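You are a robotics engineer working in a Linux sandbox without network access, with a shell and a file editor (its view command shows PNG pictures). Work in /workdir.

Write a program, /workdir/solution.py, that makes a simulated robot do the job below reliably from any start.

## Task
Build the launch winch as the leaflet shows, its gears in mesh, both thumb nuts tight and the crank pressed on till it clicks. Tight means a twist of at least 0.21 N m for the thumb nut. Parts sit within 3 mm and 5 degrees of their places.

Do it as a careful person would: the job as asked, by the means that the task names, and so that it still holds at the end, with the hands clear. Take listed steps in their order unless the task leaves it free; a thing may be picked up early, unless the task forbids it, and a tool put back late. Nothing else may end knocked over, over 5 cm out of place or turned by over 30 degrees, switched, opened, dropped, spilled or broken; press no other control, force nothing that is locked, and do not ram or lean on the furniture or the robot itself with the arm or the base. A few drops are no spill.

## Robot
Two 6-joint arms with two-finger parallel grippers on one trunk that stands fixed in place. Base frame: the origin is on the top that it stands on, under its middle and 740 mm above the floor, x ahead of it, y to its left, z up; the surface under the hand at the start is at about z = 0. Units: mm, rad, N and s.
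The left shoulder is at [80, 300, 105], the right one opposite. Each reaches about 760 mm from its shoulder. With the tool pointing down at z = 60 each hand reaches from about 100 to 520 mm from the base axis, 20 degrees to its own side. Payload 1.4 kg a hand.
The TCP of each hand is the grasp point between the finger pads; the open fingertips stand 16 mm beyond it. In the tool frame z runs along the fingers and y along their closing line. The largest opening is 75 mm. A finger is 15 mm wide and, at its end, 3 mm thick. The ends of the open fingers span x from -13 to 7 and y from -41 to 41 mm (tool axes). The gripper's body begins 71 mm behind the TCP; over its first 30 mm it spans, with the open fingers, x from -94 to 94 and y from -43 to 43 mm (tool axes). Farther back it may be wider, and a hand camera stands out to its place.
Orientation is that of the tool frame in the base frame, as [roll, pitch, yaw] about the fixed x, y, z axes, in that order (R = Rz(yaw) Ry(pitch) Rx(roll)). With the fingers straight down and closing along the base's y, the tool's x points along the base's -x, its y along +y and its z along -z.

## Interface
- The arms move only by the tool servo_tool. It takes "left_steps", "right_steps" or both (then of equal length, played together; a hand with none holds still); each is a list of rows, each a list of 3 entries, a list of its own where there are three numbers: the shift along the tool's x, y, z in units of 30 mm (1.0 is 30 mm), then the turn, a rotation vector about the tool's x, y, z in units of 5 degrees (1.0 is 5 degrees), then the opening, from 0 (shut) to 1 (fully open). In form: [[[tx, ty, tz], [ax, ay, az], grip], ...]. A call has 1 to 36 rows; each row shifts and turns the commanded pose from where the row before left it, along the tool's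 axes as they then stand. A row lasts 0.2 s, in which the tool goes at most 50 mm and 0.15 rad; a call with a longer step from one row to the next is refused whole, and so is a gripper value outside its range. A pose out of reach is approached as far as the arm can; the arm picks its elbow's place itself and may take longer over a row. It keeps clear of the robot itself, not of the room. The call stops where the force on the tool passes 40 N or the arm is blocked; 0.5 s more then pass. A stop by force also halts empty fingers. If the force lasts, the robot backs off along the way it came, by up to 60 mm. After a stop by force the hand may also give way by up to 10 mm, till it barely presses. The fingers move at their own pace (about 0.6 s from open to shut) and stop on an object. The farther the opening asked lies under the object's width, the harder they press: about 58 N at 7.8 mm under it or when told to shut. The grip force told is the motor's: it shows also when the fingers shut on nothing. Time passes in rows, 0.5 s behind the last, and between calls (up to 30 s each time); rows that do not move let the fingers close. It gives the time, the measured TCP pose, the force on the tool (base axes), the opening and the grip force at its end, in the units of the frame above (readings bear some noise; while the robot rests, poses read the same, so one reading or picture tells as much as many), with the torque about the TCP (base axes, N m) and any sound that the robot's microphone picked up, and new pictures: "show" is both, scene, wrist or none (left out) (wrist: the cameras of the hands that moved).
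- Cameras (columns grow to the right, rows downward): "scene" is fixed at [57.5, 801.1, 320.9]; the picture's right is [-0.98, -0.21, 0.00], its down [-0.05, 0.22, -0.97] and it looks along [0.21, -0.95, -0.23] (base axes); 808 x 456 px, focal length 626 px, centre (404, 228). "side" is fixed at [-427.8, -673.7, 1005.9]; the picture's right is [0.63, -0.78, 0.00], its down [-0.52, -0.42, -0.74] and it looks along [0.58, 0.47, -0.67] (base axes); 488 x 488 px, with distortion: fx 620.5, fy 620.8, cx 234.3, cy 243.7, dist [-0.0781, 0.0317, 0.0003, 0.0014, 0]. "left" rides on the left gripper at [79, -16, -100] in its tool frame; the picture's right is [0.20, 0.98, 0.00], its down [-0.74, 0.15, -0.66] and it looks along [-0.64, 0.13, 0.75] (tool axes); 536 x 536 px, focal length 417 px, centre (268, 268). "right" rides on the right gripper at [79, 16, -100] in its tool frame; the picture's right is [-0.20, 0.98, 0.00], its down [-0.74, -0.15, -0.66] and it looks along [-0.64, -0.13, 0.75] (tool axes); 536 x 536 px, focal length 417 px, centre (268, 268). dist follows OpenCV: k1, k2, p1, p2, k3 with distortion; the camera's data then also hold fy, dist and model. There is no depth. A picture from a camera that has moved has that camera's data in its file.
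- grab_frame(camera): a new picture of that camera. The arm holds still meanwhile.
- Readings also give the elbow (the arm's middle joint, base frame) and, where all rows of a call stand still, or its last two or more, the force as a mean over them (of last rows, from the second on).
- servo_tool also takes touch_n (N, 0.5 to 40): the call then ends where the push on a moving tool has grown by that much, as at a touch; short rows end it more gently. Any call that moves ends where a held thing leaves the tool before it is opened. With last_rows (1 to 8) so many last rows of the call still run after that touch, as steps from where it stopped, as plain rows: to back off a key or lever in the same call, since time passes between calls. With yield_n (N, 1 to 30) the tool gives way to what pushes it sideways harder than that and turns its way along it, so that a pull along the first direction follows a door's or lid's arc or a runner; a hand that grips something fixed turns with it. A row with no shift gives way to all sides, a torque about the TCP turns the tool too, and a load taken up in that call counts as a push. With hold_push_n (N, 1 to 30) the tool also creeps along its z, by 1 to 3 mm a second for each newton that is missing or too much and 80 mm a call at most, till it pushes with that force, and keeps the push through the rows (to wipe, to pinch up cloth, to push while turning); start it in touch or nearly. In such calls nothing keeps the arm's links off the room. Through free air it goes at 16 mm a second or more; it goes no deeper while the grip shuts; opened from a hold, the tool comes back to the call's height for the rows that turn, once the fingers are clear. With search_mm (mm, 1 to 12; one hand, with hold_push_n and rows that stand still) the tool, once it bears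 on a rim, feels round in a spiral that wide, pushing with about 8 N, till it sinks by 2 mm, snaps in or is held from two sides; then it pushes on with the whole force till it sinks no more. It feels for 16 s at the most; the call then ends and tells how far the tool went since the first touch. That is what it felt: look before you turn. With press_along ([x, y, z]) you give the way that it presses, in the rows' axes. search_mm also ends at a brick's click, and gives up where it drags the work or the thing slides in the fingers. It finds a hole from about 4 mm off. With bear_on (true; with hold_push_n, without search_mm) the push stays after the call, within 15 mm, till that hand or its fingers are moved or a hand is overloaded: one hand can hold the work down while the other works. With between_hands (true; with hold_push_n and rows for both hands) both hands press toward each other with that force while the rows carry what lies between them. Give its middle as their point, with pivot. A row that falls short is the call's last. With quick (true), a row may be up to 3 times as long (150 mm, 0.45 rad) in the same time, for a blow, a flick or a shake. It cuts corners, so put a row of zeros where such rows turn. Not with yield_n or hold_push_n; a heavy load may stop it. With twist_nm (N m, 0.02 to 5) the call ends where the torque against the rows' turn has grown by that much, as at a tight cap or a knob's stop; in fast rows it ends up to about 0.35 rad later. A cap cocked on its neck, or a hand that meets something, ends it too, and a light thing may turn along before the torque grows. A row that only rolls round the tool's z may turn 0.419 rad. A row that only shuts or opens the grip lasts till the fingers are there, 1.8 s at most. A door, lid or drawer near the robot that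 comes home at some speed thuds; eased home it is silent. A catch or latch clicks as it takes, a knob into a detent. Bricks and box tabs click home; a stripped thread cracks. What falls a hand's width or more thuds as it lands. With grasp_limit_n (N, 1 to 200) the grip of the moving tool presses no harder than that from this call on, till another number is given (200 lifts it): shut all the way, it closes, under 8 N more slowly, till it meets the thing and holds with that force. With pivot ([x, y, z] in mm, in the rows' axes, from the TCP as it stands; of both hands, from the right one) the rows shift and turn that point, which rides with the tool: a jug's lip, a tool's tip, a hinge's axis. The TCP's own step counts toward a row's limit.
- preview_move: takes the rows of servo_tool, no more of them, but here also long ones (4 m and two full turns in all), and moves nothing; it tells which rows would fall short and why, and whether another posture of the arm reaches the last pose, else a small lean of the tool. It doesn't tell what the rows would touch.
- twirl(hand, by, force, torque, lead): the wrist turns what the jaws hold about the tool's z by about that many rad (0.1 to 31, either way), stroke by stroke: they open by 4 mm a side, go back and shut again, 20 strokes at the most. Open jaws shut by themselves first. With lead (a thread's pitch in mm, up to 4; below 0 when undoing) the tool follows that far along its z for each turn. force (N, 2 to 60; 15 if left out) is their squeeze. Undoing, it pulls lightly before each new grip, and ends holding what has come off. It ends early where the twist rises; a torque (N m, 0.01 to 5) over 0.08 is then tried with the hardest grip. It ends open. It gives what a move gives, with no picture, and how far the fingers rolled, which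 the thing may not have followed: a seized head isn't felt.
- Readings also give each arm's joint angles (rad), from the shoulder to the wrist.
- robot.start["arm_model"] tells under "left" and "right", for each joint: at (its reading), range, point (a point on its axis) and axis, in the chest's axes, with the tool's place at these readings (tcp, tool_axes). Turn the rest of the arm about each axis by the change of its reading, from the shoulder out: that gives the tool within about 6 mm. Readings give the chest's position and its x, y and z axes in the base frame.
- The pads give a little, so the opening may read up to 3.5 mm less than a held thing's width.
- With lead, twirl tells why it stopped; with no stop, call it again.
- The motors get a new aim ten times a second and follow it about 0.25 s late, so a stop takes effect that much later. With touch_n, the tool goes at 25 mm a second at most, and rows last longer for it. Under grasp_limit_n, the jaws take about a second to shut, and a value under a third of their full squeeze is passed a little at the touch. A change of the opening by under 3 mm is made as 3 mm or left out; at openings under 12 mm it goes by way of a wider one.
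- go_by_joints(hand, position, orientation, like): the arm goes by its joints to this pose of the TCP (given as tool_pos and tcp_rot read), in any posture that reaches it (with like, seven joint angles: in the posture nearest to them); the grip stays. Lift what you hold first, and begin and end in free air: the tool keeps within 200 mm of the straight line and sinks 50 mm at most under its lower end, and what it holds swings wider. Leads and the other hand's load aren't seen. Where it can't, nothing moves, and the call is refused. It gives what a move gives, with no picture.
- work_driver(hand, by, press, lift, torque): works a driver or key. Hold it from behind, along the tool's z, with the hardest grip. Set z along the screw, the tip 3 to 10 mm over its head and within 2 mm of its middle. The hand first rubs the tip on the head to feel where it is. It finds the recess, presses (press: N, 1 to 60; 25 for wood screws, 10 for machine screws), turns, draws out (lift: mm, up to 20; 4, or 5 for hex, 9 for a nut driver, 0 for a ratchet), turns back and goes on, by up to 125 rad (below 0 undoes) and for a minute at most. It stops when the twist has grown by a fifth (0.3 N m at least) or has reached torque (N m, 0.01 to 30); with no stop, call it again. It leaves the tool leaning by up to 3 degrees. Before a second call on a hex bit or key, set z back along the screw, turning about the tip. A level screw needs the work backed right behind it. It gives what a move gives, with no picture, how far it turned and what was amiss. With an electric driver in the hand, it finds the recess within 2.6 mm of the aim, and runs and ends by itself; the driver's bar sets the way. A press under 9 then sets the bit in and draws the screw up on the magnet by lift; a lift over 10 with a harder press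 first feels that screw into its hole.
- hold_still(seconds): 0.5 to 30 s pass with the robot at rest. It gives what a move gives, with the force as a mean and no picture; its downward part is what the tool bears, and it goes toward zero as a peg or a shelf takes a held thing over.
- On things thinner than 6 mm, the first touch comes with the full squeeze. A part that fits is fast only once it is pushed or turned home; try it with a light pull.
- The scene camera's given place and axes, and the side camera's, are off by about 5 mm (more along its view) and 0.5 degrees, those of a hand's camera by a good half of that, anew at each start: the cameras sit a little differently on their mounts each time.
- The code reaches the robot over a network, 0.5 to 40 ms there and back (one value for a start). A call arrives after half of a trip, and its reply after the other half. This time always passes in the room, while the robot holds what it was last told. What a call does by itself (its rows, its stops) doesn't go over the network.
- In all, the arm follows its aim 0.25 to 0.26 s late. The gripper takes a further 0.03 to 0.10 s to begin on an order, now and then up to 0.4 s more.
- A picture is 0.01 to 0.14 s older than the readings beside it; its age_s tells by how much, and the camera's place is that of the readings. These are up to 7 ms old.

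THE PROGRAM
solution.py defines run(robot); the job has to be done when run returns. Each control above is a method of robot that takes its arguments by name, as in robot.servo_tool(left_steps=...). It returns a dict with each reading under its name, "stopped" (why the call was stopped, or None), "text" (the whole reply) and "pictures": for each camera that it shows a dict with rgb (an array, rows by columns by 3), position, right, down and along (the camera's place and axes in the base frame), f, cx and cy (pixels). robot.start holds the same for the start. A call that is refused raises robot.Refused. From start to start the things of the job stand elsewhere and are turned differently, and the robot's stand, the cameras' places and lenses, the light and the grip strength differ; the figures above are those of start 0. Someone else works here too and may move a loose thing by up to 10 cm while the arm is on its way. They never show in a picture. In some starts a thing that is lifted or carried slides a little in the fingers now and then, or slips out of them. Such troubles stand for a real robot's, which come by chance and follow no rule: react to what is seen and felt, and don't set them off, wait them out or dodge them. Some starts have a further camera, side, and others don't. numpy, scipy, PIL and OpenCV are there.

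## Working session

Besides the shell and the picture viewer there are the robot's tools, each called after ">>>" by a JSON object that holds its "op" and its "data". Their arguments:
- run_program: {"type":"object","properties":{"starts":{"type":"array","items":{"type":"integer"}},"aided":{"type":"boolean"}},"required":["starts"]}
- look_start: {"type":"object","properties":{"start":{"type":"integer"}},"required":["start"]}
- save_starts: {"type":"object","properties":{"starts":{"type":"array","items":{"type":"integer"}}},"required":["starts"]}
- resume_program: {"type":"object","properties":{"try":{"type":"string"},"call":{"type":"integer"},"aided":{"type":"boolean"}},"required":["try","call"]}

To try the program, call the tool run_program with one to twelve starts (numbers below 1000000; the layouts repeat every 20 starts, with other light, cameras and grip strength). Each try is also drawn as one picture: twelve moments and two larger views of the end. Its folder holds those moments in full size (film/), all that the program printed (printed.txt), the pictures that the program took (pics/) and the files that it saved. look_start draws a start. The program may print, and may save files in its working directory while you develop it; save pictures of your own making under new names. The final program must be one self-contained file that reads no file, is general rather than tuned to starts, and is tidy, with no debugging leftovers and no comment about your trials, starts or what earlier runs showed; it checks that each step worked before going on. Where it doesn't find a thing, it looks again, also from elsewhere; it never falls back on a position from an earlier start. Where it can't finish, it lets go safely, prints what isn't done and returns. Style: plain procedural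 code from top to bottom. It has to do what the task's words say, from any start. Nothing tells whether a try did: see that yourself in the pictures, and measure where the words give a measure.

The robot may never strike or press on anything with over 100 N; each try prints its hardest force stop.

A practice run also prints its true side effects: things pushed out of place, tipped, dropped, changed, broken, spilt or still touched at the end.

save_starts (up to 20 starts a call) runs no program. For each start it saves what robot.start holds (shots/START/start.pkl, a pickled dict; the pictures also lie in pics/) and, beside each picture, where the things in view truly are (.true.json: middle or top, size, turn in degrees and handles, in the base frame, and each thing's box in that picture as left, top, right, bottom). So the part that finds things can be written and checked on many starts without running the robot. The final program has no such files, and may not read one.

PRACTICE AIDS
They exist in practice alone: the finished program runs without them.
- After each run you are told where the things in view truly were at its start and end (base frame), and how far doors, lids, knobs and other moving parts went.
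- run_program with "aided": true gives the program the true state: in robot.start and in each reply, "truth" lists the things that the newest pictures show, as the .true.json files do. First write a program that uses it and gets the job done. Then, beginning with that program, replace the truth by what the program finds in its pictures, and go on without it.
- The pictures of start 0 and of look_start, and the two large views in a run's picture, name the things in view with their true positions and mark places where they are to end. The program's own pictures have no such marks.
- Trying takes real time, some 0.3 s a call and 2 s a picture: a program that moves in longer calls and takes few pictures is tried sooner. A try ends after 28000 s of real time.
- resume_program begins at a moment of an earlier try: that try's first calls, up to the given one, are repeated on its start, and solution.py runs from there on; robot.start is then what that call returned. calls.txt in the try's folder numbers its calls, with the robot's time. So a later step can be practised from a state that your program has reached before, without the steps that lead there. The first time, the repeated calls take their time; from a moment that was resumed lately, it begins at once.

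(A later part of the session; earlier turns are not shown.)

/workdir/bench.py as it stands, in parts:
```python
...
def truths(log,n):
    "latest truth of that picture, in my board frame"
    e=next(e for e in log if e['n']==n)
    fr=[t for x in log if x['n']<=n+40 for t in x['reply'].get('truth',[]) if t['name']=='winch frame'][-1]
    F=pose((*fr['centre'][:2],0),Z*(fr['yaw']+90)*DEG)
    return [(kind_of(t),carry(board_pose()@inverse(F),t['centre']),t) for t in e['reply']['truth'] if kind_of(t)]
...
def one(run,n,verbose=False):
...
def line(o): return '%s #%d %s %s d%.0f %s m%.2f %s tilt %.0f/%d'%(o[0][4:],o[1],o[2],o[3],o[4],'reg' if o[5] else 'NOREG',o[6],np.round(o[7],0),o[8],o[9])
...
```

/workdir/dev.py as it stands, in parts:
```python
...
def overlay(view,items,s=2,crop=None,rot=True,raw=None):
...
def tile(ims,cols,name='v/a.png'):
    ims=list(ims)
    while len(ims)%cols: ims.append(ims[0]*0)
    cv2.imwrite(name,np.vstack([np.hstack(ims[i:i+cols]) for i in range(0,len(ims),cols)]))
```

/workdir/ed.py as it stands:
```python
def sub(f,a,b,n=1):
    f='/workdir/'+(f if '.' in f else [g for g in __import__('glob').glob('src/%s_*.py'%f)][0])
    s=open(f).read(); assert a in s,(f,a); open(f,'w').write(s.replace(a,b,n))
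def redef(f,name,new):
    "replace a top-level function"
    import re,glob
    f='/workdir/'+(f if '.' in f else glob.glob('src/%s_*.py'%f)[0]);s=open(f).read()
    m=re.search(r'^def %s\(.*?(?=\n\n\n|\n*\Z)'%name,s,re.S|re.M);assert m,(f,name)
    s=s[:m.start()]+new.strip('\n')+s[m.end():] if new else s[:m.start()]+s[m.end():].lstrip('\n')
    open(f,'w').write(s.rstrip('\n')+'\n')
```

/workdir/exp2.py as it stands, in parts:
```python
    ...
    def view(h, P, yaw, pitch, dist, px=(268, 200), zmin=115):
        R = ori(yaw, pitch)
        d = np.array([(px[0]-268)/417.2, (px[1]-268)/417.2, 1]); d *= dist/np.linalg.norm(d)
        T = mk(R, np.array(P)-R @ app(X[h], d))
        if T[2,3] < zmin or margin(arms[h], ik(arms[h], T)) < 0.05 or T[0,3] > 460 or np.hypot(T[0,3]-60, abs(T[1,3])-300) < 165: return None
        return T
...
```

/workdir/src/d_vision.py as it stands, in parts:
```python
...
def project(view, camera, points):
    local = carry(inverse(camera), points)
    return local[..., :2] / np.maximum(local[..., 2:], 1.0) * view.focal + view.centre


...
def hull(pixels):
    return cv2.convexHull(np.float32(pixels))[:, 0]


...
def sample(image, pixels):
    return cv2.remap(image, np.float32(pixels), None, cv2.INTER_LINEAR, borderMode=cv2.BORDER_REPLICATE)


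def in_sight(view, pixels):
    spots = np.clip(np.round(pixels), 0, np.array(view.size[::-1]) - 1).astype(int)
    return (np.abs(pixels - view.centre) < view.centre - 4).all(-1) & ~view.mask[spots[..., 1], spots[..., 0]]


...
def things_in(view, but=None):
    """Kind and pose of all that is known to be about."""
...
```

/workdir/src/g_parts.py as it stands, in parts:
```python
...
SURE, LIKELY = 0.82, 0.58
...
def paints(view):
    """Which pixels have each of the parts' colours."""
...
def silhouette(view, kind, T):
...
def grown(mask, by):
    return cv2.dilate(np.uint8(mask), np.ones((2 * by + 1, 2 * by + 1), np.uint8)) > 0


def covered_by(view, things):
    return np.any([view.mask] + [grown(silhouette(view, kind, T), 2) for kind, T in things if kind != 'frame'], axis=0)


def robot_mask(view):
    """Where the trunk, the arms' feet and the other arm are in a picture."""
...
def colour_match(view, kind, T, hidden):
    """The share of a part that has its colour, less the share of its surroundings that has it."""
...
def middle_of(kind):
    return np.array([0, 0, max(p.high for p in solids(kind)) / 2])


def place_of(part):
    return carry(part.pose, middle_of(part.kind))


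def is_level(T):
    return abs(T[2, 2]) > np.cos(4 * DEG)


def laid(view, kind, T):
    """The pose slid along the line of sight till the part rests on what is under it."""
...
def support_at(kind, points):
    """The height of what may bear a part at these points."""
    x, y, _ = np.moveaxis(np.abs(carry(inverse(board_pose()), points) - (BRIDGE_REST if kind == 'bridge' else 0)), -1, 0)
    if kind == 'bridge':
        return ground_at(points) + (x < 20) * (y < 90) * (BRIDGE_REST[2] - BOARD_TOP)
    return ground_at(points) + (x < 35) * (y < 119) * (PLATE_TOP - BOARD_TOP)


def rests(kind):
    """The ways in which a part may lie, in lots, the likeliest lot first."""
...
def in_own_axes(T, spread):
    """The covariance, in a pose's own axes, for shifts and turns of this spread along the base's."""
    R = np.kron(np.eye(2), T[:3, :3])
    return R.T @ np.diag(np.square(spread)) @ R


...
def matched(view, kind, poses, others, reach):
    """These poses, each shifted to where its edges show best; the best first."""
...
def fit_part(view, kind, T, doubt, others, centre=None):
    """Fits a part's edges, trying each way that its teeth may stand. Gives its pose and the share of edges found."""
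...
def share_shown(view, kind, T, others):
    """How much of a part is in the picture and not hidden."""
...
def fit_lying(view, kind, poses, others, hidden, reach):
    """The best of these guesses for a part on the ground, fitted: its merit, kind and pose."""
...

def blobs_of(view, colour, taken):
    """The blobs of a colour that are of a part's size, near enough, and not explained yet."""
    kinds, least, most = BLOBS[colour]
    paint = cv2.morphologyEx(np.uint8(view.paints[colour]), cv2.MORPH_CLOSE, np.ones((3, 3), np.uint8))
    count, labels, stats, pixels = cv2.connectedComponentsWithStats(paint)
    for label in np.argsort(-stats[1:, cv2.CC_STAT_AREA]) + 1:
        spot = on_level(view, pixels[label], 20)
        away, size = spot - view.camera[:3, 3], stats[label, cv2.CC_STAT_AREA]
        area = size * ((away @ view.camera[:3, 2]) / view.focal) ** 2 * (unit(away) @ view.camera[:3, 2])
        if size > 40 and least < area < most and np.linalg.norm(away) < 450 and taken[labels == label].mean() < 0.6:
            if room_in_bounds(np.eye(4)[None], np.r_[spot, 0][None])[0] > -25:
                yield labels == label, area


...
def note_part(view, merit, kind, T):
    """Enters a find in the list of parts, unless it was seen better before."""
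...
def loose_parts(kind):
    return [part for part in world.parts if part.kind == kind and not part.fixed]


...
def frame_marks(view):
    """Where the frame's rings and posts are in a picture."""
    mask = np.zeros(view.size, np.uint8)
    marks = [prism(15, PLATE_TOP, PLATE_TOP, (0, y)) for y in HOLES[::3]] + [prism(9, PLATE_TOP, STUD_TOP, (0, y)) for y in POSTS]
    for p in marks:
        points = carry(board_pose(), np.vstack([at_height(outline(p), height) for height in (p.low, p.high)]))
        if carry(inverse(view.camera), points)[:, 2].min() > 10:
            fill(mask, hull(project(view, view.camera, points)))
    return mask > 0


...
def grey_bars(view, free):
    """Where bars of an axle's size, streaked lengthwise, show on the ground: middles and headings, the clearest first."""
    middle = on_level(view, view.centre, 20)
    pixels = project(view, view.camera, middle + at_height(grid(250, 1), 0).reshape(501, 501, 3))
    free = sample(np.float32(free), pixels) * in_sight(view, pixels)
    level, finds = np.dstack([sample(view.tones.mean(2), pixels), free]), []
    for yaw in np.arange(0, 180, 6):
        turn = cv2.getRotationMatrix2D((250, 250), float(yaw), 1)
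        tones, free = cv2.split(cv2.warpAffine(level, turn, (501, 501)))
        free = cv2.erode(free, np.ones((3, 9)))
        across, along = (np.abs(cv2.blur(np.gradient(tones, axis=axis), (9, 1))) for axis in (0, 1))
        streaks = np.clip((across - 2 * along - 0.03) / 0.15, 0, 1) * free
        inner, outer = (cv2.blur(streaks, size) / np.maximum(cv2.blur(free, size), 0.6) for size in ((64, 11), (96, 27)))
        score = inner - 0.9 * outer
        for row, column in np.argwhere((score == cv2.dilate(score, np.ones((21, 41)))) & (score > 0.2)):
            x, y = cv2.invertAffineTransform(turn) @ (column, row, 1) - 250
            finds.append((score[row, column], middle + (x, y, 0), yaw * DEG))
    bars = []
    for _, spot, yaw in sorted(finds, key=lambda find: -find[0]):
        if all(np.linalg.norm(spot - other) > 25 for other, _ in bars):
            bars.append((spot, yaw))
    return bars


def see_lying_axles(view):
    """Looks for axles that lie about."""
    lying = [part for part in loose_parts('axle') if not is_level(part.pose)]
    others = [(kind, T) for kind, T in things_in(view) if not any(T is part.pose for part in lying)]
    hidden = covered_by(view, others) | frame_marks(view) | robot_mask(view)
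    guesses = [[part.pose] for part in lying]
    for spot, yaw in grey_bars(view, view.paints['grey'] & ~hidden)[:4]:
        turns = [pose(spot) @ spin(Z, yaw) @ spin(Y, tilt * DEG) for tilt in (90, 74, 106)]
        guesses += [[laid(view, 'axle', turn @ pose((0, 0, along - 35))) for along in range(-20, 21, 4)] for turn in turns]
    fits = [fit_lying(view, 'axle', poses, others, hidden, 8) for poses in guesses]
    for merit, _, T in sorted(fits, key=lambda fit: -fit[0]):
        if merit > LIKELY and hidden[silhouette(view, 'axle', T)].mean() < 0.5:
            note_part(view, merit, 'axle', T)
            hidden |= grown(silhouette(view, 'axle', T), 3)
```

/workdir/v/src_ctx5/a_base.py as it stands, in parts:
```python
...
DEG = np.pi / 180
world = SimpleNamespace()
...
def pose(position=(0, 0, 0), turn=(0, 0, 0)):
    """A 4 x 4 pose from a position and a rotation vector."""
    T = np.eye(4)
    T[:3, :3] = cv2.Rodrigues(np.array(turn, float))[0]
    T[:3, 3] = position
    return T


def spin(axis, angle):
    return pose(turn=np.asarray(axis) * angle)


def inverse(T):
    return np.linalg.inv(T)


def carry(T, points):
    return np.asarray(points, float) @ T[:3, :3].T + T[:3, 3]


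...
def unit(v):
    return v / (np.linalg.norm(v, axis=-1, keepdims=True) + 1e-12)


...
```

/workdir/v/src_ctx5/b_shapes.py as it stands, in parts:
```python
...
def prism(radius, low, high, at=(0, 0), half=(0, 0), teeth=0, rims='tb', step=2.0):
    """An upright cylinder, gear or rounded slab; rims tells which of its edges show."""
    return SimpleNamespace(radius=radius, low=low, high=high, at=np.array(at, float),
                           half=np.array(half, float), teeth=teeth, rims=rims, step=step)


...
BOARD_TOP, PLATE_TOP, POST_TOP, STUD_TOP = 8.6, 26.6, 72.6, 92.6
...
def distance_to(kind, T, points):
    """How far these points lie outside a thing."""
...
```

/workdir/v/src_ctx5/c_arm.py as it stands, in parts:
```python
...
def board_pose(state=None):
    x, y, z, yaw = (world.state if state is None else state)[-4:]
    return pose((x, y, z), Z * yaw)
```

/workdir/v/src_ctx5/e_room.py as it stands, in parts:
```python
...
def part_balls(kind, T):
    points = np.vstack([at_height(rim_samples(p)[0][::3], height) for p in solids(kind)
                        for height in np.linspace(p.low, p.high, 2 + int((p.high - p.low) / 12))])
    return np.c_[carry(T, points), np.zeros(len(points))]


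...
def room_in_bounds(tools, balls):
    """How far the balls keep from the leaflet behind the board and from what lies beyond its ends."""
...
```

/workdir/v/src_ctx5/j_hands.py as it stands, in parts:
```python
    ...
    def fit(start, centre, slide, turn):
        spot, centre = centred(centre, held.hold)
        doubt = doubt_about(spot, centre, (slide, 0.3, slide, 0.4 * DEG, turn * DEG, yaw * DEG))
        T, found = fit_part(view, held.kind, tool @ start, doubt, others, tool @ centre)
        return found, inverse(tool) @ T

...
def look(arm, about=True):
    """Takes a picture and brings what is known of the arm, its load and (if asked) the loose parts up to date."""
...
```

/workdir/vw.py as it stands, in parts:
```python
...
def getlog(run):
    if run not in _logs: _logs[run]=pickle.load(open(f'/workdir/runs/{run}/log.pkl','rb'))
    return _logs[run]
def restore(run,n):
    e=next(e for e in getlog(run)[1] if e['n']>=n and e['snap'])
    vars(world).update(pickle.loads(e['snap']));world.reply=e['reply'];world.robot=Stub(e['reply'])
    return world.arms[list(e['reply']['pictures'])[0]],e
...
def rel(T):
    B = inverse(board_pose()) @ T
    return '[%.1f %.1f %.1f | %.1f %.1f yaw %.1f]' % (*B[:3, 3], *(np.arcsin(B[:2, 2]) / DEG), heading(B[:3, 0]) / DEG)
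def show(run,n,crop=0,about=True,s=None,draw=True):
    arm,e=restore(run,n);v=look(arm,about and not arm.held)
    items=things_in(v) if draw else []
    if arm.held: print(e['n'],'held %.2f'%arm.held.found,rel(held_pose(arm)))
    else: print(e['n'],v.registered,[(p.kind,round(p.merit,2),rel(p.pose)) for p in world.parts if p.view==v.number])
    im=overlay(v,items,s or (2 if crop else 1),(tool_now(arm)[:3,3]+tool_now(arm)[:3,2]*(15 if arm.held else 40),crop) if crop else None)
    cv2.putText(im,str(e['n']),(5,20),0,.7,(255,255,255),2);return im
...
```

```bash
cd /workdir && export OMP_NUM_THREADS=1 && python3 - <<'P'
from ed import *
redef('g','see_lying_axles','''
def rod_likeness(view, T, hidden):
    """How much more an axle's shading changes past its ends than along it."""
    across = unit(np.cross(T[:3, 2], T[:3, 3] - view.camera[:3, 3]))
    along = np.arange(-14, 85, 2)
    pixels = project(view, view.camera, T[:3, 3] + along[:, None, None] * T[:3, 2] + np.arange(-4, 5)[:, None] * across)
    tones, free = sample(view.tones, pixels), (in_sight(view, pixels) & (sample(np.float32(hidden), pixels) == 0)).all(1)
    body, ends = free & (np.abs(along - 35) < 32), [free & (along < -4), free & (along > 74)]
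    if body.sum() < 14 or not any(end.any() for end in ends):
        return 0.0
    change = np.sqrt(((tones - np.median(tones[body], axis=0)) ** 2).mean((1, 2)))
    past = [np.median(change[end]) for end in ends if end.any()]
    return min(past) / (np.percentile(change[body], 75) + 0.1) * len(past) / 2


def see_lying_axles(view):
    """Looks for axles that lie about."""
    lying = [part for part in loose_parts('axle') if not is_level(part.pose)]
    others = [(kind, T) for kind, T in things_in(view) if not any(T is part.pose for part in lying)]
    hidden = covered_by(view, others) | frame_marks(view) | robot_mask(view)
    guesses = [[part.pose] for part in lying]
    for spot, yaw in grey_bars(view, view.paints['grey'] & ~hidden)[:5]:
        turns = [pose(spot) @ spin(Z, yaw) @ spin(Y, tilt * DEG) for tilt in (90, 74, 106)]
        guesses += [[laid(view, 'axle', turn @ pose((0, 0, along - 35))) for along in range(-20, 21, 4)] for turn in turns]
    fits = [fit_lying(view, 'axle', poses, others, hidden, 8) for poses in guesses]
    return [(merit, rod_likeness(view, T, hidden), T) for merit, _, T in fits if merit > 0.45]
''')
sub('g',"""        if all(np.linalg.norm(spot - other) > 25 for other, _ in bars):""","""        if all(np.linalg.norm(spot - other) > 25 for other, _ in bars) and within_bounds(view, spot, 380):""")
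sub('g',"""        if size > 40 and least < area < most and np.linalg.norm(away) < 450 and taken[labels == label].mean() < 0.6:
            if room_in_bounds(np.eye(4)[None], np.r_[spot, 0][None])[0] > -25:
                yield labels == label, area""","""        if size > 40 and least < area < most and within_bounds(view, spot, 450) and taken[labels == label].mean() < 0.6:
            yield labels == label, area""")
sub('g','''def blobs_of(''','''def within_bounds(view, spot, distance):
    """Whether a spot is near enough to the camera, and not on the leaflet or beyond the board's surroundings."""
    return np.linalg.norm(spot - view.camera[:3, 3]) < distance and room_in_bounds(pose(spot)[None], np.zeros((1, 4)))[0] > -12


def blobs_of(''')
P
cat > t22.py <<'P'
from bench import *
def job(a):
    run,n=a
    arm,e=restore(run,n)
    if arm.held: return []
    v=look(arm);T=[(c,t) for k,c,t in truths(getlog(run)[1],e['n']) if k=='axle' and t['tilt']>30]
    got=see_lying_axles(v)
    sh=share_shown(v,'axle',pose(T[0][0])@spin(Z,(T[0][1]['yaw']+90)*DEG)@spin(Y,np.pi/2)@pose((0,0,-35)),things_in(v)[:1]) if T else 0
    d=np.linalg.norm(T[0][0]-v.camera[:3,3]) if T else 999
    return [(n,m,r,np.linalg.norm(carry(P,(0,0,35))-T[0][0]) if T else 999,carry(inverse(board_pose())@P,(0,0,35)),np.arcsin(P[2,2])/DEG) for m,r,P in got]+[(n,-1,sh,d,0,0)]
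run='015_start17'
from multiprocessing import Pool
R=sum(Pool(2).map(job,[(run,e['n']) for e in getlog(run)[1] if e['snap'] and 75<=e['n']<=330]),[])
for n,m,sh,d,_,_ in R:
    if m==-1 and sh>.45 and d<380: print(n,'%.1f d%.0f'%(sh,d),' '.join('m%.2f r%.1f e%.0f t%.0f;'%(o[1],o[2],o[3],o[5]) for o in R if o[0]==n and o[1]>0 and o[3]<20))
print('false');F=sorted([o for o in R if o[1]>0 and o[3]>=20],key=lambda o:-o[2])
for o in F[:10]: print(o[0],'m%.2f r%.1f'%o[1:3],o[4].round())
print(len(F))
P
python3 t22.py
```

```text
81 0.7 d251 m0.58 r0.6 e6 t-3;
111 0.7 d310 
113 0.9 d359 
131 0.7 d340 
150 0.5 d296 
159 0.9 d219 m0.85 r2.2 e1 t-0; m0.54 r0.3 e16 t16; m0.68 r2.3 e1 t-16;
161 1.0 d252 m0.82 r1.1 e1 t-1; m0.78 r1.1 e1 t-1;
163 0.7 d300 
165 0.7 d228 
189 1.0 d325 m0.76 r1.9 e1 t-0; m0.56 r1.7 e7 t13; m0.65 r1.3 e11 t-16;
206 0.7 d240 m0.76 r1.1 e1 t-0; m0.63 r1.1 e1 t3; m0.81 r1.0 e1 t-11;
210 0.7 d302 
216 0.7 d233 m0.80 r2.8 e1 t-0; m0.76 r2.8 e1 t-0; m0.79 r2.5 e1 t-15;
221 0.7 d263 
246 0.7 d344 
257 0.6 d244 m0.68 r0.0 e8 t-1; m0.71 r0.0 e9 t11; m0.64 r0.0 e16 t-17; m0.48 r0.0 e6 t0; m0.79 r0.0 e4 t-20;
261 1.0 d246 m0.68 r1.0 e1 t-1; m0.58 r1.4 e8 t14;
263 1.0 d304 m0.90 r5.1 e1 t-1; m0.55 r0.4 e15 t16; m0.55 r1.5 e10 t-16;
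267 1.0 d229 m0.87 r0.6 e1 t-1; m0.67 r0.7 e4 t6;
282 0.6 d222 m0.82 r3.0 e1 t-0; m0.81 r2.9 e2 t-1; m0.78 r3.0 e3 t-16;
308 0.7 d247 m0.77 r1.5 e1 t-7; m0.64 r1.2 e2 t5; m0.51 r1.4 e3 t-19;
false
129 m0.50 r11.9 [-201.  395.    7.]
129 m0.54 r10.4 [-197.  392.   13.]
176 m0.82 r7.1 [218. 154.   4.]
124 m0.55 r6.4 [ -4. 124.  23.]
133 m0.59 r6.2 [221. 154.   3.]
124 m0.47 r6.1 [ -4. 126.  29.]
239 m0.53 r5.3 [-46.  85.  28.]
204 m0.62 r4.6 [-43. -68.  23.]
239 m0.63 r4.0 [-43.  79.  25.]
239 m0.61 r4.0 [-45.  79.  27.]
326
```

```bash
cd /workdir && export OMP_NUM_THREADS=1 && cat >> t22.py <<'P'
pickle.dump(R,open('v/axles.pkl','wb'))
P
sed -i 's/^for n,m,sh,d,_,_ in R:/for n,m,sh,d,_,_ in R[:0]:/; s/^for o in F\[:10\]/for o in [o for o in F if o[1]>.66 and o[2]>.8][:30]/' t22.py && python3 t22.py
```

```text
false
176 m0.82 r7.1 [218. 154.   4.]
306 m0.71 r1.6 [-44.  -6.  23.]
204 m0.84 r1.6 [-39.  -9.  19.]
306 m0.77 r1.2 [-42.  -7.  21.]
326
```

```bash
cd /workdir && export OMP_NUM_THREADS=1 && python3 - <<'P'
from ed import *
redef('g','oddness','''
def steady(kind, T, others):
    """Whether a part's weight lies over the points where it touches something."""
    points = part_balls(kind, T)[:, :3]
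    gaps = np.min([points[:, 2] - support_at(kind, points)] + [distance_to(other, at, points) for other, at in others], axis=0)
    feet = points[gaps < gaps.min() + 3.5, :2]
    return cv2.pointPolygonTest(hull(feet), tuple(points[:, :2].mean(0)), True) > -5


def oddness(view, kind, T, others, hidden):
    """What speaks against a fitted part: a wrong colour, little of it in sight, no support, something in its place."""
    lifted = abs(carry(T, middle_of(kind))[2] - carry(laid(view, kind, T), middle_of(kind))[2])
    core = 0.7 * part_balls(kind, T)[:, :3] + 0.3 * carry(T, middle_of(kind))
    built = [('frame', board_pose())] + [(part.kind, part.pose) for part in world.parts if part.fixed]
    return (0.8 * max(0.65 - colour_match(view, kind, T, hidden), 0)
            + 0.7 * max((0.3 if kind == 'bridge' else 0.6) - share_shown(view, kind, T, others), 0)
            + 0.02 * min(lifted, 6) + 0.04 * (T[2, 2] < np.cos(4 * DEG)) + 0.12 * (not steady(kind, T, others))
            + 0.3 * any(distance_to(other, at, core).min() < -3 for other, at in built))
''')
sub('g',"""    return [(merit, rod_likeness(view, T, hidden), T) for merit, _, T in fits if merit > 0.45]
""","""    fits = [(merit - 0.3 * max(1.1 - rod_likeness(view, T, hidden), 0), T) for merit, _, T in fits if merit > LIKELY]
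    for merit, T in sorted(fits, key=lambda fit: -fit[0]):
        if merit > 0.65 and hidden[silhouette(view, 'axle', T)].mean() < 0.5:
            note_part(view, merit, 'axle', T)
            hidden |= grown(silhouette(view, 'axle', T), 3)
""")
sub('g',"np.zeros((1, 4)))[0] > -12","np.zeros((1, 4)))[0] > margin")
sub('g',"def within_bounds(view, spot, distance):","def within_bounds(view, spot, distance, margin):")
sub('g',"within_bounds(view, spot, 380)","within_bounds(view, spot, 380, 10)")
sub('g',"within_bounds(view, spot, 450)","within_bounds(view, spot, 450, -12)")
sub('g','''"""Where the frame's rings and posts are in a picture."""''','''"""Where the frame's rings, posts and label are in a picture."""''')
sub('g',"""    for p in marks:
""","""    for p in marks + [prism(0.5, BOARD_TOP + 3, PLATE_TOP - 2, (-36, 0), (0, 55))]:
""")
P
cat > t22.py <<'P'
from bench import *
def job(a):
    run,n=a
    arm,e=restore(run,n)
    if arm.held: return []
    v=look(arm);T=[(c,t) for k,c,t in truths(getlog(run)[1],e['n']) if k=='axle' and t['tilt']>30]
    see_lying_axles(v);C=carry(board_pose(),(15,117,32))
    return ['%d:m%.2f %s t%.0f'%(n,p.merit,'e%.0f'%np.linalg.norm(place_of(p)-C) if np.linalg.norm(place_of(p)-C)<20 else 'FALSE%s'%carry(inverse(board_pose()),place_of(p)).round(),np.arcsin(p.pose[2,2])/DEG) for p in loose_parts('axle') if not is_level(p.pose)]
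run='015_start17'
from multiprocessing import Pool
print('; '.join(sum(Pool(2).map(job,[(run,e['n']) for e in getlog(run)[1] if e['snap'] and 75<=e['n']<=330]),[])))
P
python3 t22.py; sed -i 's/for o in \[o for o in res if o\[3\]!=.ok. and (o\[4\]<NEAR or o\[3\]==.GHOST.)\]/for o in [o for o in res if o[3]!="ok" and (o[4]<NEAR or o[3]=="GHOST" and o[2]!="bridge")]/' bench.py;  python3 bench.py
```

```text
159:m0.85 e1 t-0; 161:m0.81 e1 t-1; 176:m0.82 FALSE[218. 154.   4.] t-0; 189:m0.76 e1 t-0; 206:m0.77 e2 t-11; 216:m0.80 e1 t-0; 261:m0.66 e1 t-1; 263:m0.90 e1 t-1; 267:m0.71 e1 t-1; 282:m0.82 e1 t-0; 308:m0.77 e2 t-7
time/pic 1.57 pics 242
axle          near {'ok': 42, 'MISS': 2}  far {'ok': 29, 'MISS': 1}
pinion        near {'ok': 6}  far {'ok': 17, 'MISS': 1, 'OFF': 3}
short spacer  near {'GHOST': 1}  far {'ok': 29, 'OFF': 3, 'TILT': 1, 'GHOST': 3}
tall spacer   near {}  far {'ok': 21, 'OFF': 1, 'KIND': 4}
blue gear     near {'ok': 3}  far {'ok': 27, 'OFF': 2}
green gear    near {'ok': 5}  far {'MISS': 1, 'ok': 50}
drum          near {'ok': 5, 'OFF': 1}  far {'ok': 33, 'OFF': 4, 'MISS': 2}
bridge        near {'ok': 11, 'GHOST': 2}  far {'ok': 48, 'MISS': 56, 'GHOST': 4, 'OFF': 4}
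nut           near {'ok': 20}  far {'ok': 87, 'OFF': 4, 'GHOST': 1, 'MISS': 3}
crank         near {'MISS': 2, 'ok': 7, 'TILT': 1, 'GHOST': 1}  far {'ok': 52, 'OFF': 2, 'TILT': 1, 'MISS': 10, 'GHOST': 2}
start2 #143 crank MISS d234 reg m0.00 [0. 0. 0.] tilt 0/91
start4 #23 nut GHOST d440 reg m0.74 [-162.  294.    7.] tilt 0/0
start4 #33 axle MISS d223 NOREG m0.00 [0. 0. 0.] tilt 0/0
start8 #266 bridge GHOST d229 reg m0.61 [123. -46.  22.] tilt 0/0
start10 #34 short spacer GHOST d295 reg m0.66 [-56. 312.  18.] tilt 0/0
start10 #39 crank GHOST d310 reg m0.62 [70. 91. 19.] tilt 0/0
start10 #71 crank TILT d226 reg m0.66 [ 3. -1.  0.] tilt 143/91
start13 #65 crank MISS d236 reg m0.00 [ 0. -0.  0.] tilt 0/91
start13 #207 crank GHOST d163 reg m0.68 [ 58. -92.  19.] tilt 0/0
start14 #7 short spacer GHOST d377 reg m0.62 [  35. -177.   18.] tilt 0/0
start14 #20 short spacer GHOST d420 reg m0.69 [-100.  314.   18.] tilt 0/0
start14 #227 bridge GHOST d224 reg m0.58 [123. -46.  21.] tilt 0/0
start17 #20 crank GHOST d304 NOREG m0.62 [ 61. 216.  19.] tilt 0/0
start17 #25 drum OFF d223 reg m0.77 [-2.  2. -6.] tilt 0/0
start19 #26 axle MISS d193 NOREG m0.00 [0. 0. 0.] tilt 0/0
start19 #39 short spacer GHOST d230 reg m0.66 [-39. 298.  18.] tilt 0/0
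```

```bash
cd /workdir && export OMP_NUM_THREADS=1 && cat > t23.py <<'P'
from bench import *
ims=[]
for run,n in (('015_start13',257),('015_start13',65),('015_start10',71)):
    arm,e=restore(run,n);world.parts=[p for p in world.parts if p.fixed];v=look(arm,False)
    c=[c for k,c,t in truths(getlog(run)[1],n) if k=='crank'][0];F=[]
    for turn in rests('crank')[0][:48]:
        T=pose(c)@turn@pose((-9.2,0,-19.5))
        for T in matched(v,'crank',[T],things_in(v),5):
            for _ in range(2): T,f=fit_part(v,'crank',T,in_own_axes(T,(2,2,1,2*DEG,2*DEG,8*DEG)),things_in(v))
            F.append((f,T))
    f,T=max(F,key=lambda x:x[0]);print(n,round(f,2),rel(T),'x axis',T[:3,0],'lowest',part_balls('crank',T)[:,2].min().round(1),'odd',oddness(v,'crank',T,things_in(v),v.mask),colour_match(v,'crank',T,v.mask))
    ims.append(overlay(v,[('crank',T)],3.5,(c,420)))
tile(ims,3)
P
python3 t23.py
```

```text
257 0.63 [96.3 -69.4 22.3 | -57.2 32.2 yaw -121.2] x axis [-0.52 -0.83 -0.21] lowest 6.8 odd 0.06929439793003127 0.8015140386473277
65 0.84 [94.1 -68.1 22.6 | -59.9 30.1 yaw -120.1] x axis [-0.5  -0.84 -0.23] lowest 10.4 odd 0.16 0.863003838771593
71 0.96 [75.4 143.6 21.5 | -51.3 -38.6 yaw -51.1] x axis [ 0.62 -0.76 -0.19] lowest 10.0 odd 0.34316485637914057 0.7406659939455096
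```

View /workdir/v/a.png

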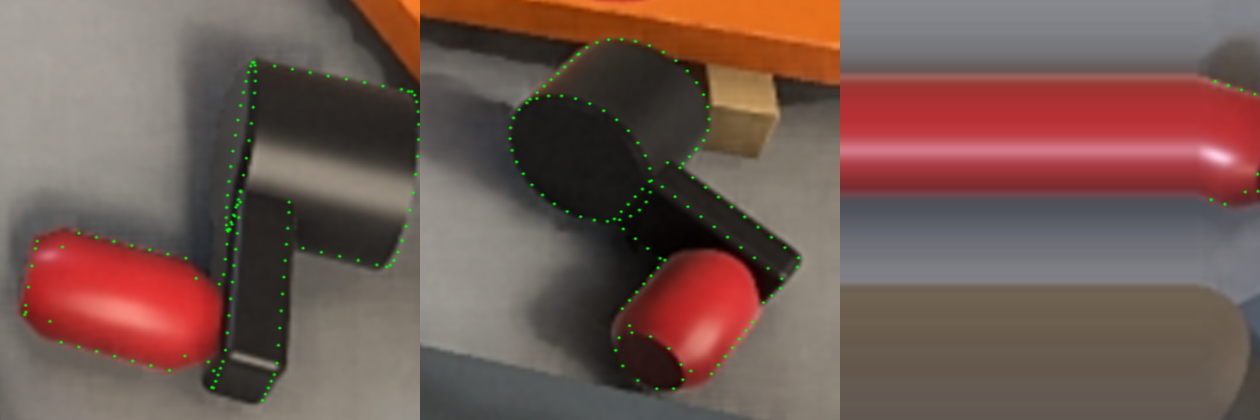

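```bash
cd /workdir && export OMP_NUM_THREADS=1 && python3 - <<'P'
from ed import *
sub('g',"gaps < gaps.min() + 3.5","gaps < max(gaps.min(), 0) + 3.5")
P
python3 - <<'P'
from bench import *
for o in one('015_start13',65):
    if o[2]=='crank':print(line(o))
arm,e=restore('015_start13',65);world.parts=[p for p in world.parts if p.fixed];v=look(arm,False)
print([(b.sum(),a) for b,a in blobs_of(v,'red',robot_mask(v)|frame_marks(v))])
c=[c for k,c,t in truths(getlog('015_start13')[1],65) if k=='crank'][0];px=project(v,v.camera,c).astype(int)
print(robot_mask(v)[px[1],px[0]],v.paints['red'][px[1]-40:px[1]+40,px[0]-40:px[0]+40].sum())
P
./tr 015_start3 145 168; echo; ./tr 015_start19 148 177;
```

```text
start13 #65 crank MISS d236 reg m0.00 [ 0. -0.  0.] tilt 0/91
[(np.int64(847), np.float64(158.09091934536121)), (np.int64(324), np.float64(104.42406858431754))]
False 766
#145 look r pic 57 reg held 0.90 [0.3 56.9 19.5 | -0.4 0.1 yaw -75.1]
#146 feel 1.5 7 TOUCH err [0.32 -0.82 3.02] 0.3deg [0.5 56.1 12.6 | -0.3 0.1 yaw -75.4] F[-1.5 -0.7 0.4] w14.8
#147 look r pic 58 reg held 0.91 [0.3 56.9 12.7 | -0.3 0.3 yaw -75.2]
#148 glide err [0.31 -0.4 -1.3 ] 0.0deg [0.6 56.5 12.9 | -0.3 0.3 yaw -75.2] F[-0.7 -0.9 0.4] w14.8
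#149 opening 22.8 F[1.1 -0.5 -0.5] w22.8
#150 glide err [1.08 0.34 -0.67] 0.4deg F[0.4 0.3 -0.6] w22.8
#151 look r pic 59 reg tool [-0.4 58.0 93.7 | 16.3 -2.5 yaw 171.1]
#151 check pinion True 0.91 [-0.1 57.0 13.3 | -0.3 0.2 yaw -75.3]
#151 === STEP short spacer -23.0
#151 plan short spacer [-6.9 -247.0 8.1 | -0.0 0.0 yaw -1.5] right cost 2.8 lean 8
#152 follow r [-8.4 -246.5 65.5 | 7.7 -2.2 yaw 164.4] miss 6.0 F[-0.4 0.3 0.7] w47.8
#153 look r pic 60 reg tool [-10.6 -247.1 70.3 | 7.4 -2.7 yaw 163.4]
#153 plan short spacer [-6.5 -246.9 7.9 | -0.0 0.0 yaw -1.8] right cost 2.1 lean 8
#154 glide err [0.89 -0.27 -0.06] 0.3deg F[-0.1 -0.1 0.5] w31.8
#155 feel 4 9 err [-0.57 0.03 0.55] 0.2deg F[-0.4 0.4 1.7] w31.8
#156 feel 4 9 err [-0.14 0.15 -0.15] 0.3deg F[0. -0.2 1.4] w31.8
#157 feel 4 9 err [1.07 -0.01 0.14] 0.4deg F[-0.3 -0.8 1.4] w31.8
#158 feel 4 9 err [0.66 0.09 -0.07] 0.7deg F[0.4 -0.8 8.2] w31.5
#159 opening 0 F[-0.1 -1.3 7.5] w16.8
#160 look r pic 61 NOREG held 0.74 [-6.5 -247.7 11.9 | 2.4 -0.2 yaw -2.0]
#161 glide err [1.01 0.05 -2.84] 0.2deg [-5.4 -247.5 27.1 | 2.4 -0.4 yaw -2.1] F[0.5 -0.2 -1.4] w16.8
#162 glide err [0.01 -0.24 0.67] 0.1deg [-5.4 -247.6 49.8 | 2.4 -0.4 yaw -2.2] F[0.3 0.3 -1.1] w16.8
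#162 ! bring the short spacer cannot be set down as it is held
#162 ! set_in the short spacer cannot be set down as it is held
#167 ! recover there is no room to set the short spacer down
#167 Traceback (most recent call last):
 File "solution.py", line 2067, in do_step
 set_in(step)
 ~~~~~~^^^^^^
 File "solution.py", line 2137, in g
 try: r = f(*a, **k)
 ~^^^^^^^^^
 File "solution.py", line 2049, in set_in
 bring(arm, goal)
 ~~~~~^^^^^^^^^^^
 File "solution.py", line 2137, in g
 try: r = f(*a, **k)
 ~^^^^^^^^^
 File "solution.py", line 1777, in bring
 raise Trouble(f'the {arm.held.kind} cannot be set down as it is held')
<run_path>.Trouble: the short spacer cannot be set down as it is held

During handling of the above exception, another exception occurred:

Traceback (most recent call last):
 File "solution.py", line 2163, in run
 job()
 ~~~^^
 File "solution.py", line 2184, in job
 do_step(step)
 ~~~~~~~^^^^^^
 File "solution.py", line 2073, in do_step
 recover()
 ~~~~~~~^^
 File "solution.py", line 2137, in g
 try: r = f(*a, **k)
 ~^^^^^^^^^
 File "solution.py", line 2089, in recover
 set_aside(arm)
 ~~~~~~~~~^^^^^
 File "solution.py", line 1868, in set_aside
 raise Trouble(f'there is no room to set the {held.kind} down')
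<run_path>.Trouble: there is no room to set the short spacer down


#148 opening 22.8 F[-0.9 -2. -1.2] w22.5
#149 glide err [0.12 1.31 -0.39] 0.4deg F[0.7 0.1 -0.8] w22.5
#150 look r pic 57 reg tool [0.3 58.7 97.0 | -0.3 16.2 yaw -87.3]
#150 check pinion True 0.94 [0.0 56.7 13.3 | -0.1 -0.5 yaw 89.9]
#150 === STEP short spacer -23.0
#150 plan short spacer [-70.0 -180.7 8.2 | -0.0 -0.0 yaw -0.3] right cost 3.5 lean 8
#151 follow r [-71.4 -179.9 65.5 | 7.0 -3.9 yaw 150.7] miss 3.3 F[0.4 1.3 0.5] w47.5
#152 look r pic 58 NOREG tool [-70.9 -181.0 68.9 | 7.0 -3.8 yaw 151.1]
#152 plan short spacer [-70.2 -180.9 8.6 | -0.0 0.0 yaw 0.2] right cost 2.4 lean 8
#153 glide err [-0.81 -0.61 0.69] 0.2deg F[0.4 -0.3 0.7] w31.5
#154 feel 4 9 err [0.15 0.68 0.12] 0.2deg F[-0.3 -1.2 1.1] w31.5
#155 feel 4 9 err [0.45 -0.22 0.11] 0.5deg F[-0.1 -0.5 0.5] w31.5
#156 feel 4 9 TOUCH err [-0.69 0.43 1.28] 0.2deg F[0.6 0.5 3.5] w31.5
#157 glide err [0.5 0.16 -0.82] 0.1deg F[0. -1.3 -1.3] w31.5
#158 opening 0 F[1. 0.2 -0.5] w17.2
#159 look r pic 59 NOREG held 0.58 [-69.0 -180.7 13.4 | -0.7 0.2 yaw 0.3]
#160 glide err [-0.21 -0.38 -1.28] 0.2deg [-69.3 -181.1 30.1 | -0.6 0.2 yaw 0.2] F[0.3 0.1 -1.3] w17.2
#161 glide err [-0.42 0.14 0.67] 0.1deg [-69.7 -181.0 52.8 | -0.7 0.2 yaw 0.3] F[-0.3 0.1 -1.5] w17.2
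#161 ! bring the short spacer cannot be set down as it is held
#161 ! set_in the short spacer cannot be set down as it is held
#167 follow r [134.0 -178.9 48.2 | 0.9 -1.6 yaw 120.4] miss 4.8 F[-2.6 0.1 0.4] w17.2
#168 look r pic 60 NOREG held 0.46 [130.6 -182.4 33.4 | 3.5 -4.2 yaw -29.0]
#169 feel 4 8 err [2.31 0.11 -0.29] 0.3deg [133.0 -182.3 16.8 | 3.3 -4.2 yaw -29.1] F[-0.8 0.6 0.7] w17.2
#170 feel 1.5 5 TOUCH err [-0.73 0.21 3.75] 0.1deg [132.3 -182.1 6.8 | 3.3 -4.3 yaw -29.0] F[0.2 0.6 2.9] w17.2
#171 glide err [0.1 0.1 -0.7] 0.0deg [132.4 -182.0 7.1 | 3.3 -4.3 yaw -29.0] F[-0.1 -0.5 -0.9] w17.2
#172 opening 25.0 F[0. 0.9 -0.6] w25.2
#173 glide err [0.13 -0.21 -1.84] 0.2deg F[0.7 0.7 -0.5] w25.2
#173 plan short spacer [252.6 269.0 0.5 | 0.0 -0.0 yaw 0.7] left cost 5.2 lean 40
#174 follow r [-1.3 -378.0 184.5 | 7.8 -9.1 yaw 130.7] miss 1.7 F[-0.7 0.6 -1.3] w25.2
#175 follow l [247.3 274.1 56.8 | 27.4 -26.7 yaw 135.7] miss 2.7 F[-1.8 0.6 0.3] w48.1
#176 look l pic 61 NOREG tool [246.1 276.3 56.9 | 26.9 -26.2 yaw 136.5]
#176 ! pick_up the short spacer is not where it was
#176 ! set_in the short spacer is not where it was
 File "solution.py", line 2163, in run
 job()
 ~~~^^
 File "solution.py", line 2184, in job
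 do_step(step)
 ~~~~~~~^^^^^^
 File "solution.py", line 2067, in do_step
 set_in(step)
 ~~~~~~^^^^^^
 File "solution.py", line 2137, in g
 try: r = f(*a, **k)
 ~^^^^^^^^^
 File "solution.py", line 2048, in set_in
 arm = fetch(step.kind, goal)
 File "solution.py", line 2037, in fetch
 raise Trouble(f'the {kind} cannot be taken as it lies')
<run_path>.Trouble: the bridge cannot be taken as it lies
```

```bash
cd /workdir && ./tr 015_start5 184 192; echo; ./tr 015_start8 168 180;
```

```text
#184 opening 22.8 F[-0.7 0.3 -1. ] w22.7
#185 glide err [0.62 0.07 -2.62] 0.1deg F[0.4 0.1 -1. ] w22.7
#186 look l pic 76 reg tool [1.3 56.5 92.4 | 7.9 -1.0 yaw 171.3]
#186 check pinion True 0.96 [-0.1 56.9 13.4 | -0.1 0.0 yaw 90.2]
#186 === STEP short spacer -23.0
#186 plan short spacer [-75.7 -261.9 8.8 | 0.0 0.0 yaw -0.4] right cost 2.4 lean 16
#187 follow l [-62.1 554.7 184.9 | 7.6 9.3 yaw -129.3] miss 3.7 F[0.8 0.5 0.2] w22.7
#188 follow r [-77.9 -259.7 66.0 | 11.4 -11.1 yaw 135.7] miss 2.0 F[0.5 -0.3 0.4] w48.0
#189 look r pic 77 reg tool [-79.2 -257.9 64.7 | 11.1 -10.5 yaw 136.0]
#189 ! pick_up the short spacer cannot be taken as it lies
#189 ! set_in the short spacer cannot be taken as it lies
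 File "solution.py", line 2163, in run
 job()
 ~~~^^
 File "solution.py", line 2184, in job
 do_step(step)
 ~~~~~~~^^^^^^
 File "solution.py", line 2067, in do_step
 set_in(step)
 ~~~~~~^^^^^^
 File "solution.py", line 2137, in g
 try: r = f(*a, **k)
 ~^^^^^^^^^
 File "solution.py", line 2056, in set_in
 if not check_place(look(arm, about=False), part) and not any(check_place(look_closely(place_of(part)), part) for _ in range(2)):
 ~~~~^^^^^^^^^^^^^^^^^^
 File "solution.py", line 2137, in g
 try: r = f(*a, **k)
 ~^^^^^^^^^
 File "solution.py", line 1664, in look
 view = photograph(arm)
 File "solution.py", line 917, in photograph
 world.reply = world.robot.servo_tool(**{arm.hand + '_steps': [row(arm)]}, show='wrist')
 ~~~~~~~~~~~~~~~~~~~~~~^^^^^^^^^^^^^^^^^^^^^^^^^^^^^^^^^^^^^^^^^^^^^^^^^^^
 File "solution.py", line 2117, in g
 snap = snapshot() if k.get('show') == 'wrist' else None
 ~~~~~~~~^^
 File "solution.py", line 2125, in snapshot
 def snapshot(): return pickle.dumps({k: v for k, v in vars(world).items() if k not in ('robot', 'reply')})
 ~~~~~~~~~~~~^^^^^^^^^^^^^^^^^^^^^^^^^^^^^^^^^^^^^^^^^^^^^^^^^^^^^^^^^^^^^^^^^^^^^^^
_pickle.PicklingError: Can't pickle <function screw_down at 0x7f14e87ec720>: import of module '<run_path>' failed


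#168 glide err [0.08 0.6 -1.99] 0.1deg F[0.8 -0.9 -1.5] w22.6
#169 look r pic 66 reg tool [0.3 57.3 91.7 | 16.5 -1.9 yaw 172.1]
#169 check pinion True 0.86 [-0.0 56.7 13.3 | -0.3 0.2 yaw -104.9]
#169 === STEP short spacer -23.0
#169 plan short spacer [10.0 -244.4 8.4 | 0.0 -0.0 yaw -0.0] right cost 2.5 lean 16
#170 follow r [7.0 -243.6 66.0 | 15.5 -3.8 yaw 165.9] miss 4.9 F[-1. -0.8 0.1] w47.5
#171 look r pic 67 reg tool [4.3 -244.3 68.9 | 15.4 -4.1 yaw 165.2]
#171 plan short spacer [10.5 -244.2 8.2 | -0.0 -0.0 yaw 0.6] right cost 2.6 lean 16
#172 glide err [0.88 -0.79 -0.39] 0.3deg F[-0.3 0.6 1.1] w31.6
#173 feel 4 9 err [0.29 0.66 0.5 ] 0.4deg F[-0.2 0.1 0.7] w31.6
#174 feel 4 9 err [0.04 -0.03 -0.53] 0.1deg F[0.7 -0.6 1.3] w31.6
#175 feel 4 9 err [0.34 -0.34 1.25] 0.3deg F[-0.6 -0.2 0.8] w31.6
#176 feel 4 9 err [-0.63 -0.4 -0.24] 0.3deg F[0.9 0.4 5.1] w31.6
#177 opening 0 F[-0.1 -0.7 3.1] w0.0
#177 ! pick_up the short spacer is not in the fingers
#177 ! set_in the short spacer is not in the fingers
#178 opening 7.0 F[-2.2 0.8 3.5] w6.0
 File "solution.py", line 2163, in run
 job()
 ~~~^^
 File "solution.py", line 2184, in job
 do_step(step)
 ~~~~~~~^^^^^^
 File "solution.py", line 2067, in do_step
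 set_in(step)
 ~~~~~~^^^^^^
 File "solution.py", line 2137, in g
 try: r = f(*a, **k)
 ~^^^^^^^^^
 File "solution.py", line 2056, in set_in
 if not check_place(look(arm, about=False), part) and not any(check_place(look_closely(place_of(part)), part) for _ in range(2)):
 ~~~~^^^^^^^^^^^^^^^^^^
 File "solution.py", line 2137, in g
 try: r = f(*a, **k)
 ~^^^^^^^^^
 File "solution.py", line 1664, in look
 view = photograph(arm)
 File "solution.py", line 917, in photograph
 world.reply = world.robot.servo_tool(**{arm.hand + '_steps': [row(arm)]}, show='wrist')
 ~~~~~~~~~~~~~~~~~~~~~~^^^^^^^^^^^^^^^^^^^^^^^^^^^^^^^^^^^^^^^^^^^^^^^^^^^
 File "solution.py", line 2117, in g
 snap = snapshot() if k.get('show') == 'wrist' else None
 ~~~~~~~~^^
 File "solution.py", line 2125, in snapshot
 def snapshot(): return pickle.dumps({k: v for k, v in vars(world).items() if k not in ('robot', 'reply')})
 ~~~~~~~~~~~~^^^^^^^^^^^^^^^^^^^^^^^^^^^^^^^^^^^^^^^^^^^^^^^^^^^^^^^^^^^^^^^^^^^^^^^
_pickle.PicklingError: Can't pickle <function screw_down at 0x7f0f9e27c720>: import of module '<run_path>' failed
```

```bash
cd /workdir && export OMP_NUM_THREADS=1 && sed -i 's/grep -v MARK/grep "^#" | grep -v MARK/' tr && python3 - <<'P'
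from bench import *
log=getlog('015_start8')[1]
for e in log:
    if 169<=e['n']<=184 and e['snap']:
        restore('015_start8',e['n']);print(e['n'],[(carry(inverse(board_pose()),c).round(),t['tilt']) for k,c,t in truths(log,e['n']) if k=='short spacer'])
ims=[show('015_start8',171,400),show('015_start3',160,400),show('015_start19',159,400),show('015_start19',168,400),show('015_start3',153,400),show('015_start19',152,400)]
tile(ims,3)
P
./tr 015_start8 177 192
```

```text
169 [(array([  10., -244.,   14.]), 0)]
171 [(array([  10., -244.,   14.]), 0)]
171 True [('drum', np.float64(0.78), '[-15.3 -171.6 7.4 | 0.1 0.0 yaw -5.7]'), ('blue gear', np.float64(0.81), '[134.1 -247.3 7.9 | 0.0 0.1 yaw 1.9]'), ('short spacer', np.float64(0.9), '[10.5 -244.2 8.2 | -0.0 -0.0 yaw 0.6]')]
160 held 0.74 [-6.5 -247.7 11.9 | 2.4 -0.2 yaw -2.0]
159 held 0.58 [-69.0 -180.7 13.4 | -0.7 0.2 yaw 0.3]
168 held 0.46 [130.6 -182.4 33.4 | 3.5 -4.2 yaw -29.0]
153 True [('drum', np.float64(0.83), '[16.2 -179.5 6.8 | 0.1 0.2 yaw -2.8]'), ('blue gear', np.float64(0.89), '[55.2 -314.6 8.2 | -0.0 0.1 yaw 36.8]'), ('short spacer', np.float64(0.96), '[-6.5 -246.9 7.9 | -0.0 0.0 yaw -1.8]'), ('nut', np.float64(0.82), '[-54.8 -286.0 9.2 | 0.0 0.1 yaw 88.9]')]
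152 False [('drum', np.float64(0.79), '[15.7 -183.0 7.1 | 0.0 0.2 yaw -28.0]'), ('blue gear', np.float64(0.83), '[77.0 -322.1 7.2 | 0.7 -18.2 yaw -78.7]'), ('short spacer', np.float64(0.93), '[-70.2 -180.9 7.2 | -0.1 0.2 yaw -0.7]')]
#177 opening 0 F[-0.1 -0.7 3.1] w0.0
#177 ! pick_up the short spacer is not in the fingers
#177 ! set_in the short spacer is not in the fingers
#178 opening 7.0 F[-2.2 0.8 3.5] w6.0
#186 follow r [39.3 -137.3 209.5 | 15.0 0.2 yaw 76.4] miss 2.4 F[-0.6 -0.5 -1.1] w74.8
#187 look r pic 68 reg tool [38.5 -138.7 211.2 | 15.0 0.4 yaw 76.8]
#187 plan short spacer [92.5 -210.0 8.5 | -0.0 0.0 yaw 0.6] right cost 2.7 lean 8
#188 follow r [91.7 -208.6 65.5 | 4.1 -6.9 yaw 120.9] miss 4.0 F[0.1 0. 0.8] w47.9
#189 look r pic 69 reg tool [92.1 -204.5 66.5 | 4.3 -6.0 yaw 120.3]
#189 plan short spacer [92.8 -210.6 7.9 | -0.0 -0.0 yaw -0.3] right cost 2.1 lean 8
#190 glide err [-0.29 1.03 0.01] 0.5deg F[-0.6 -0.3 -0.3] w31.9
#191 feel 4 9 err [-0.65 -0.42 0.27] 0.2deg F[0.3 -0.5 1.5] w31.9
#192 feel 4 9 err [0.05 -1. 0.54] 0.5deg F[-1.4 0.2 0.5] w31.9
```

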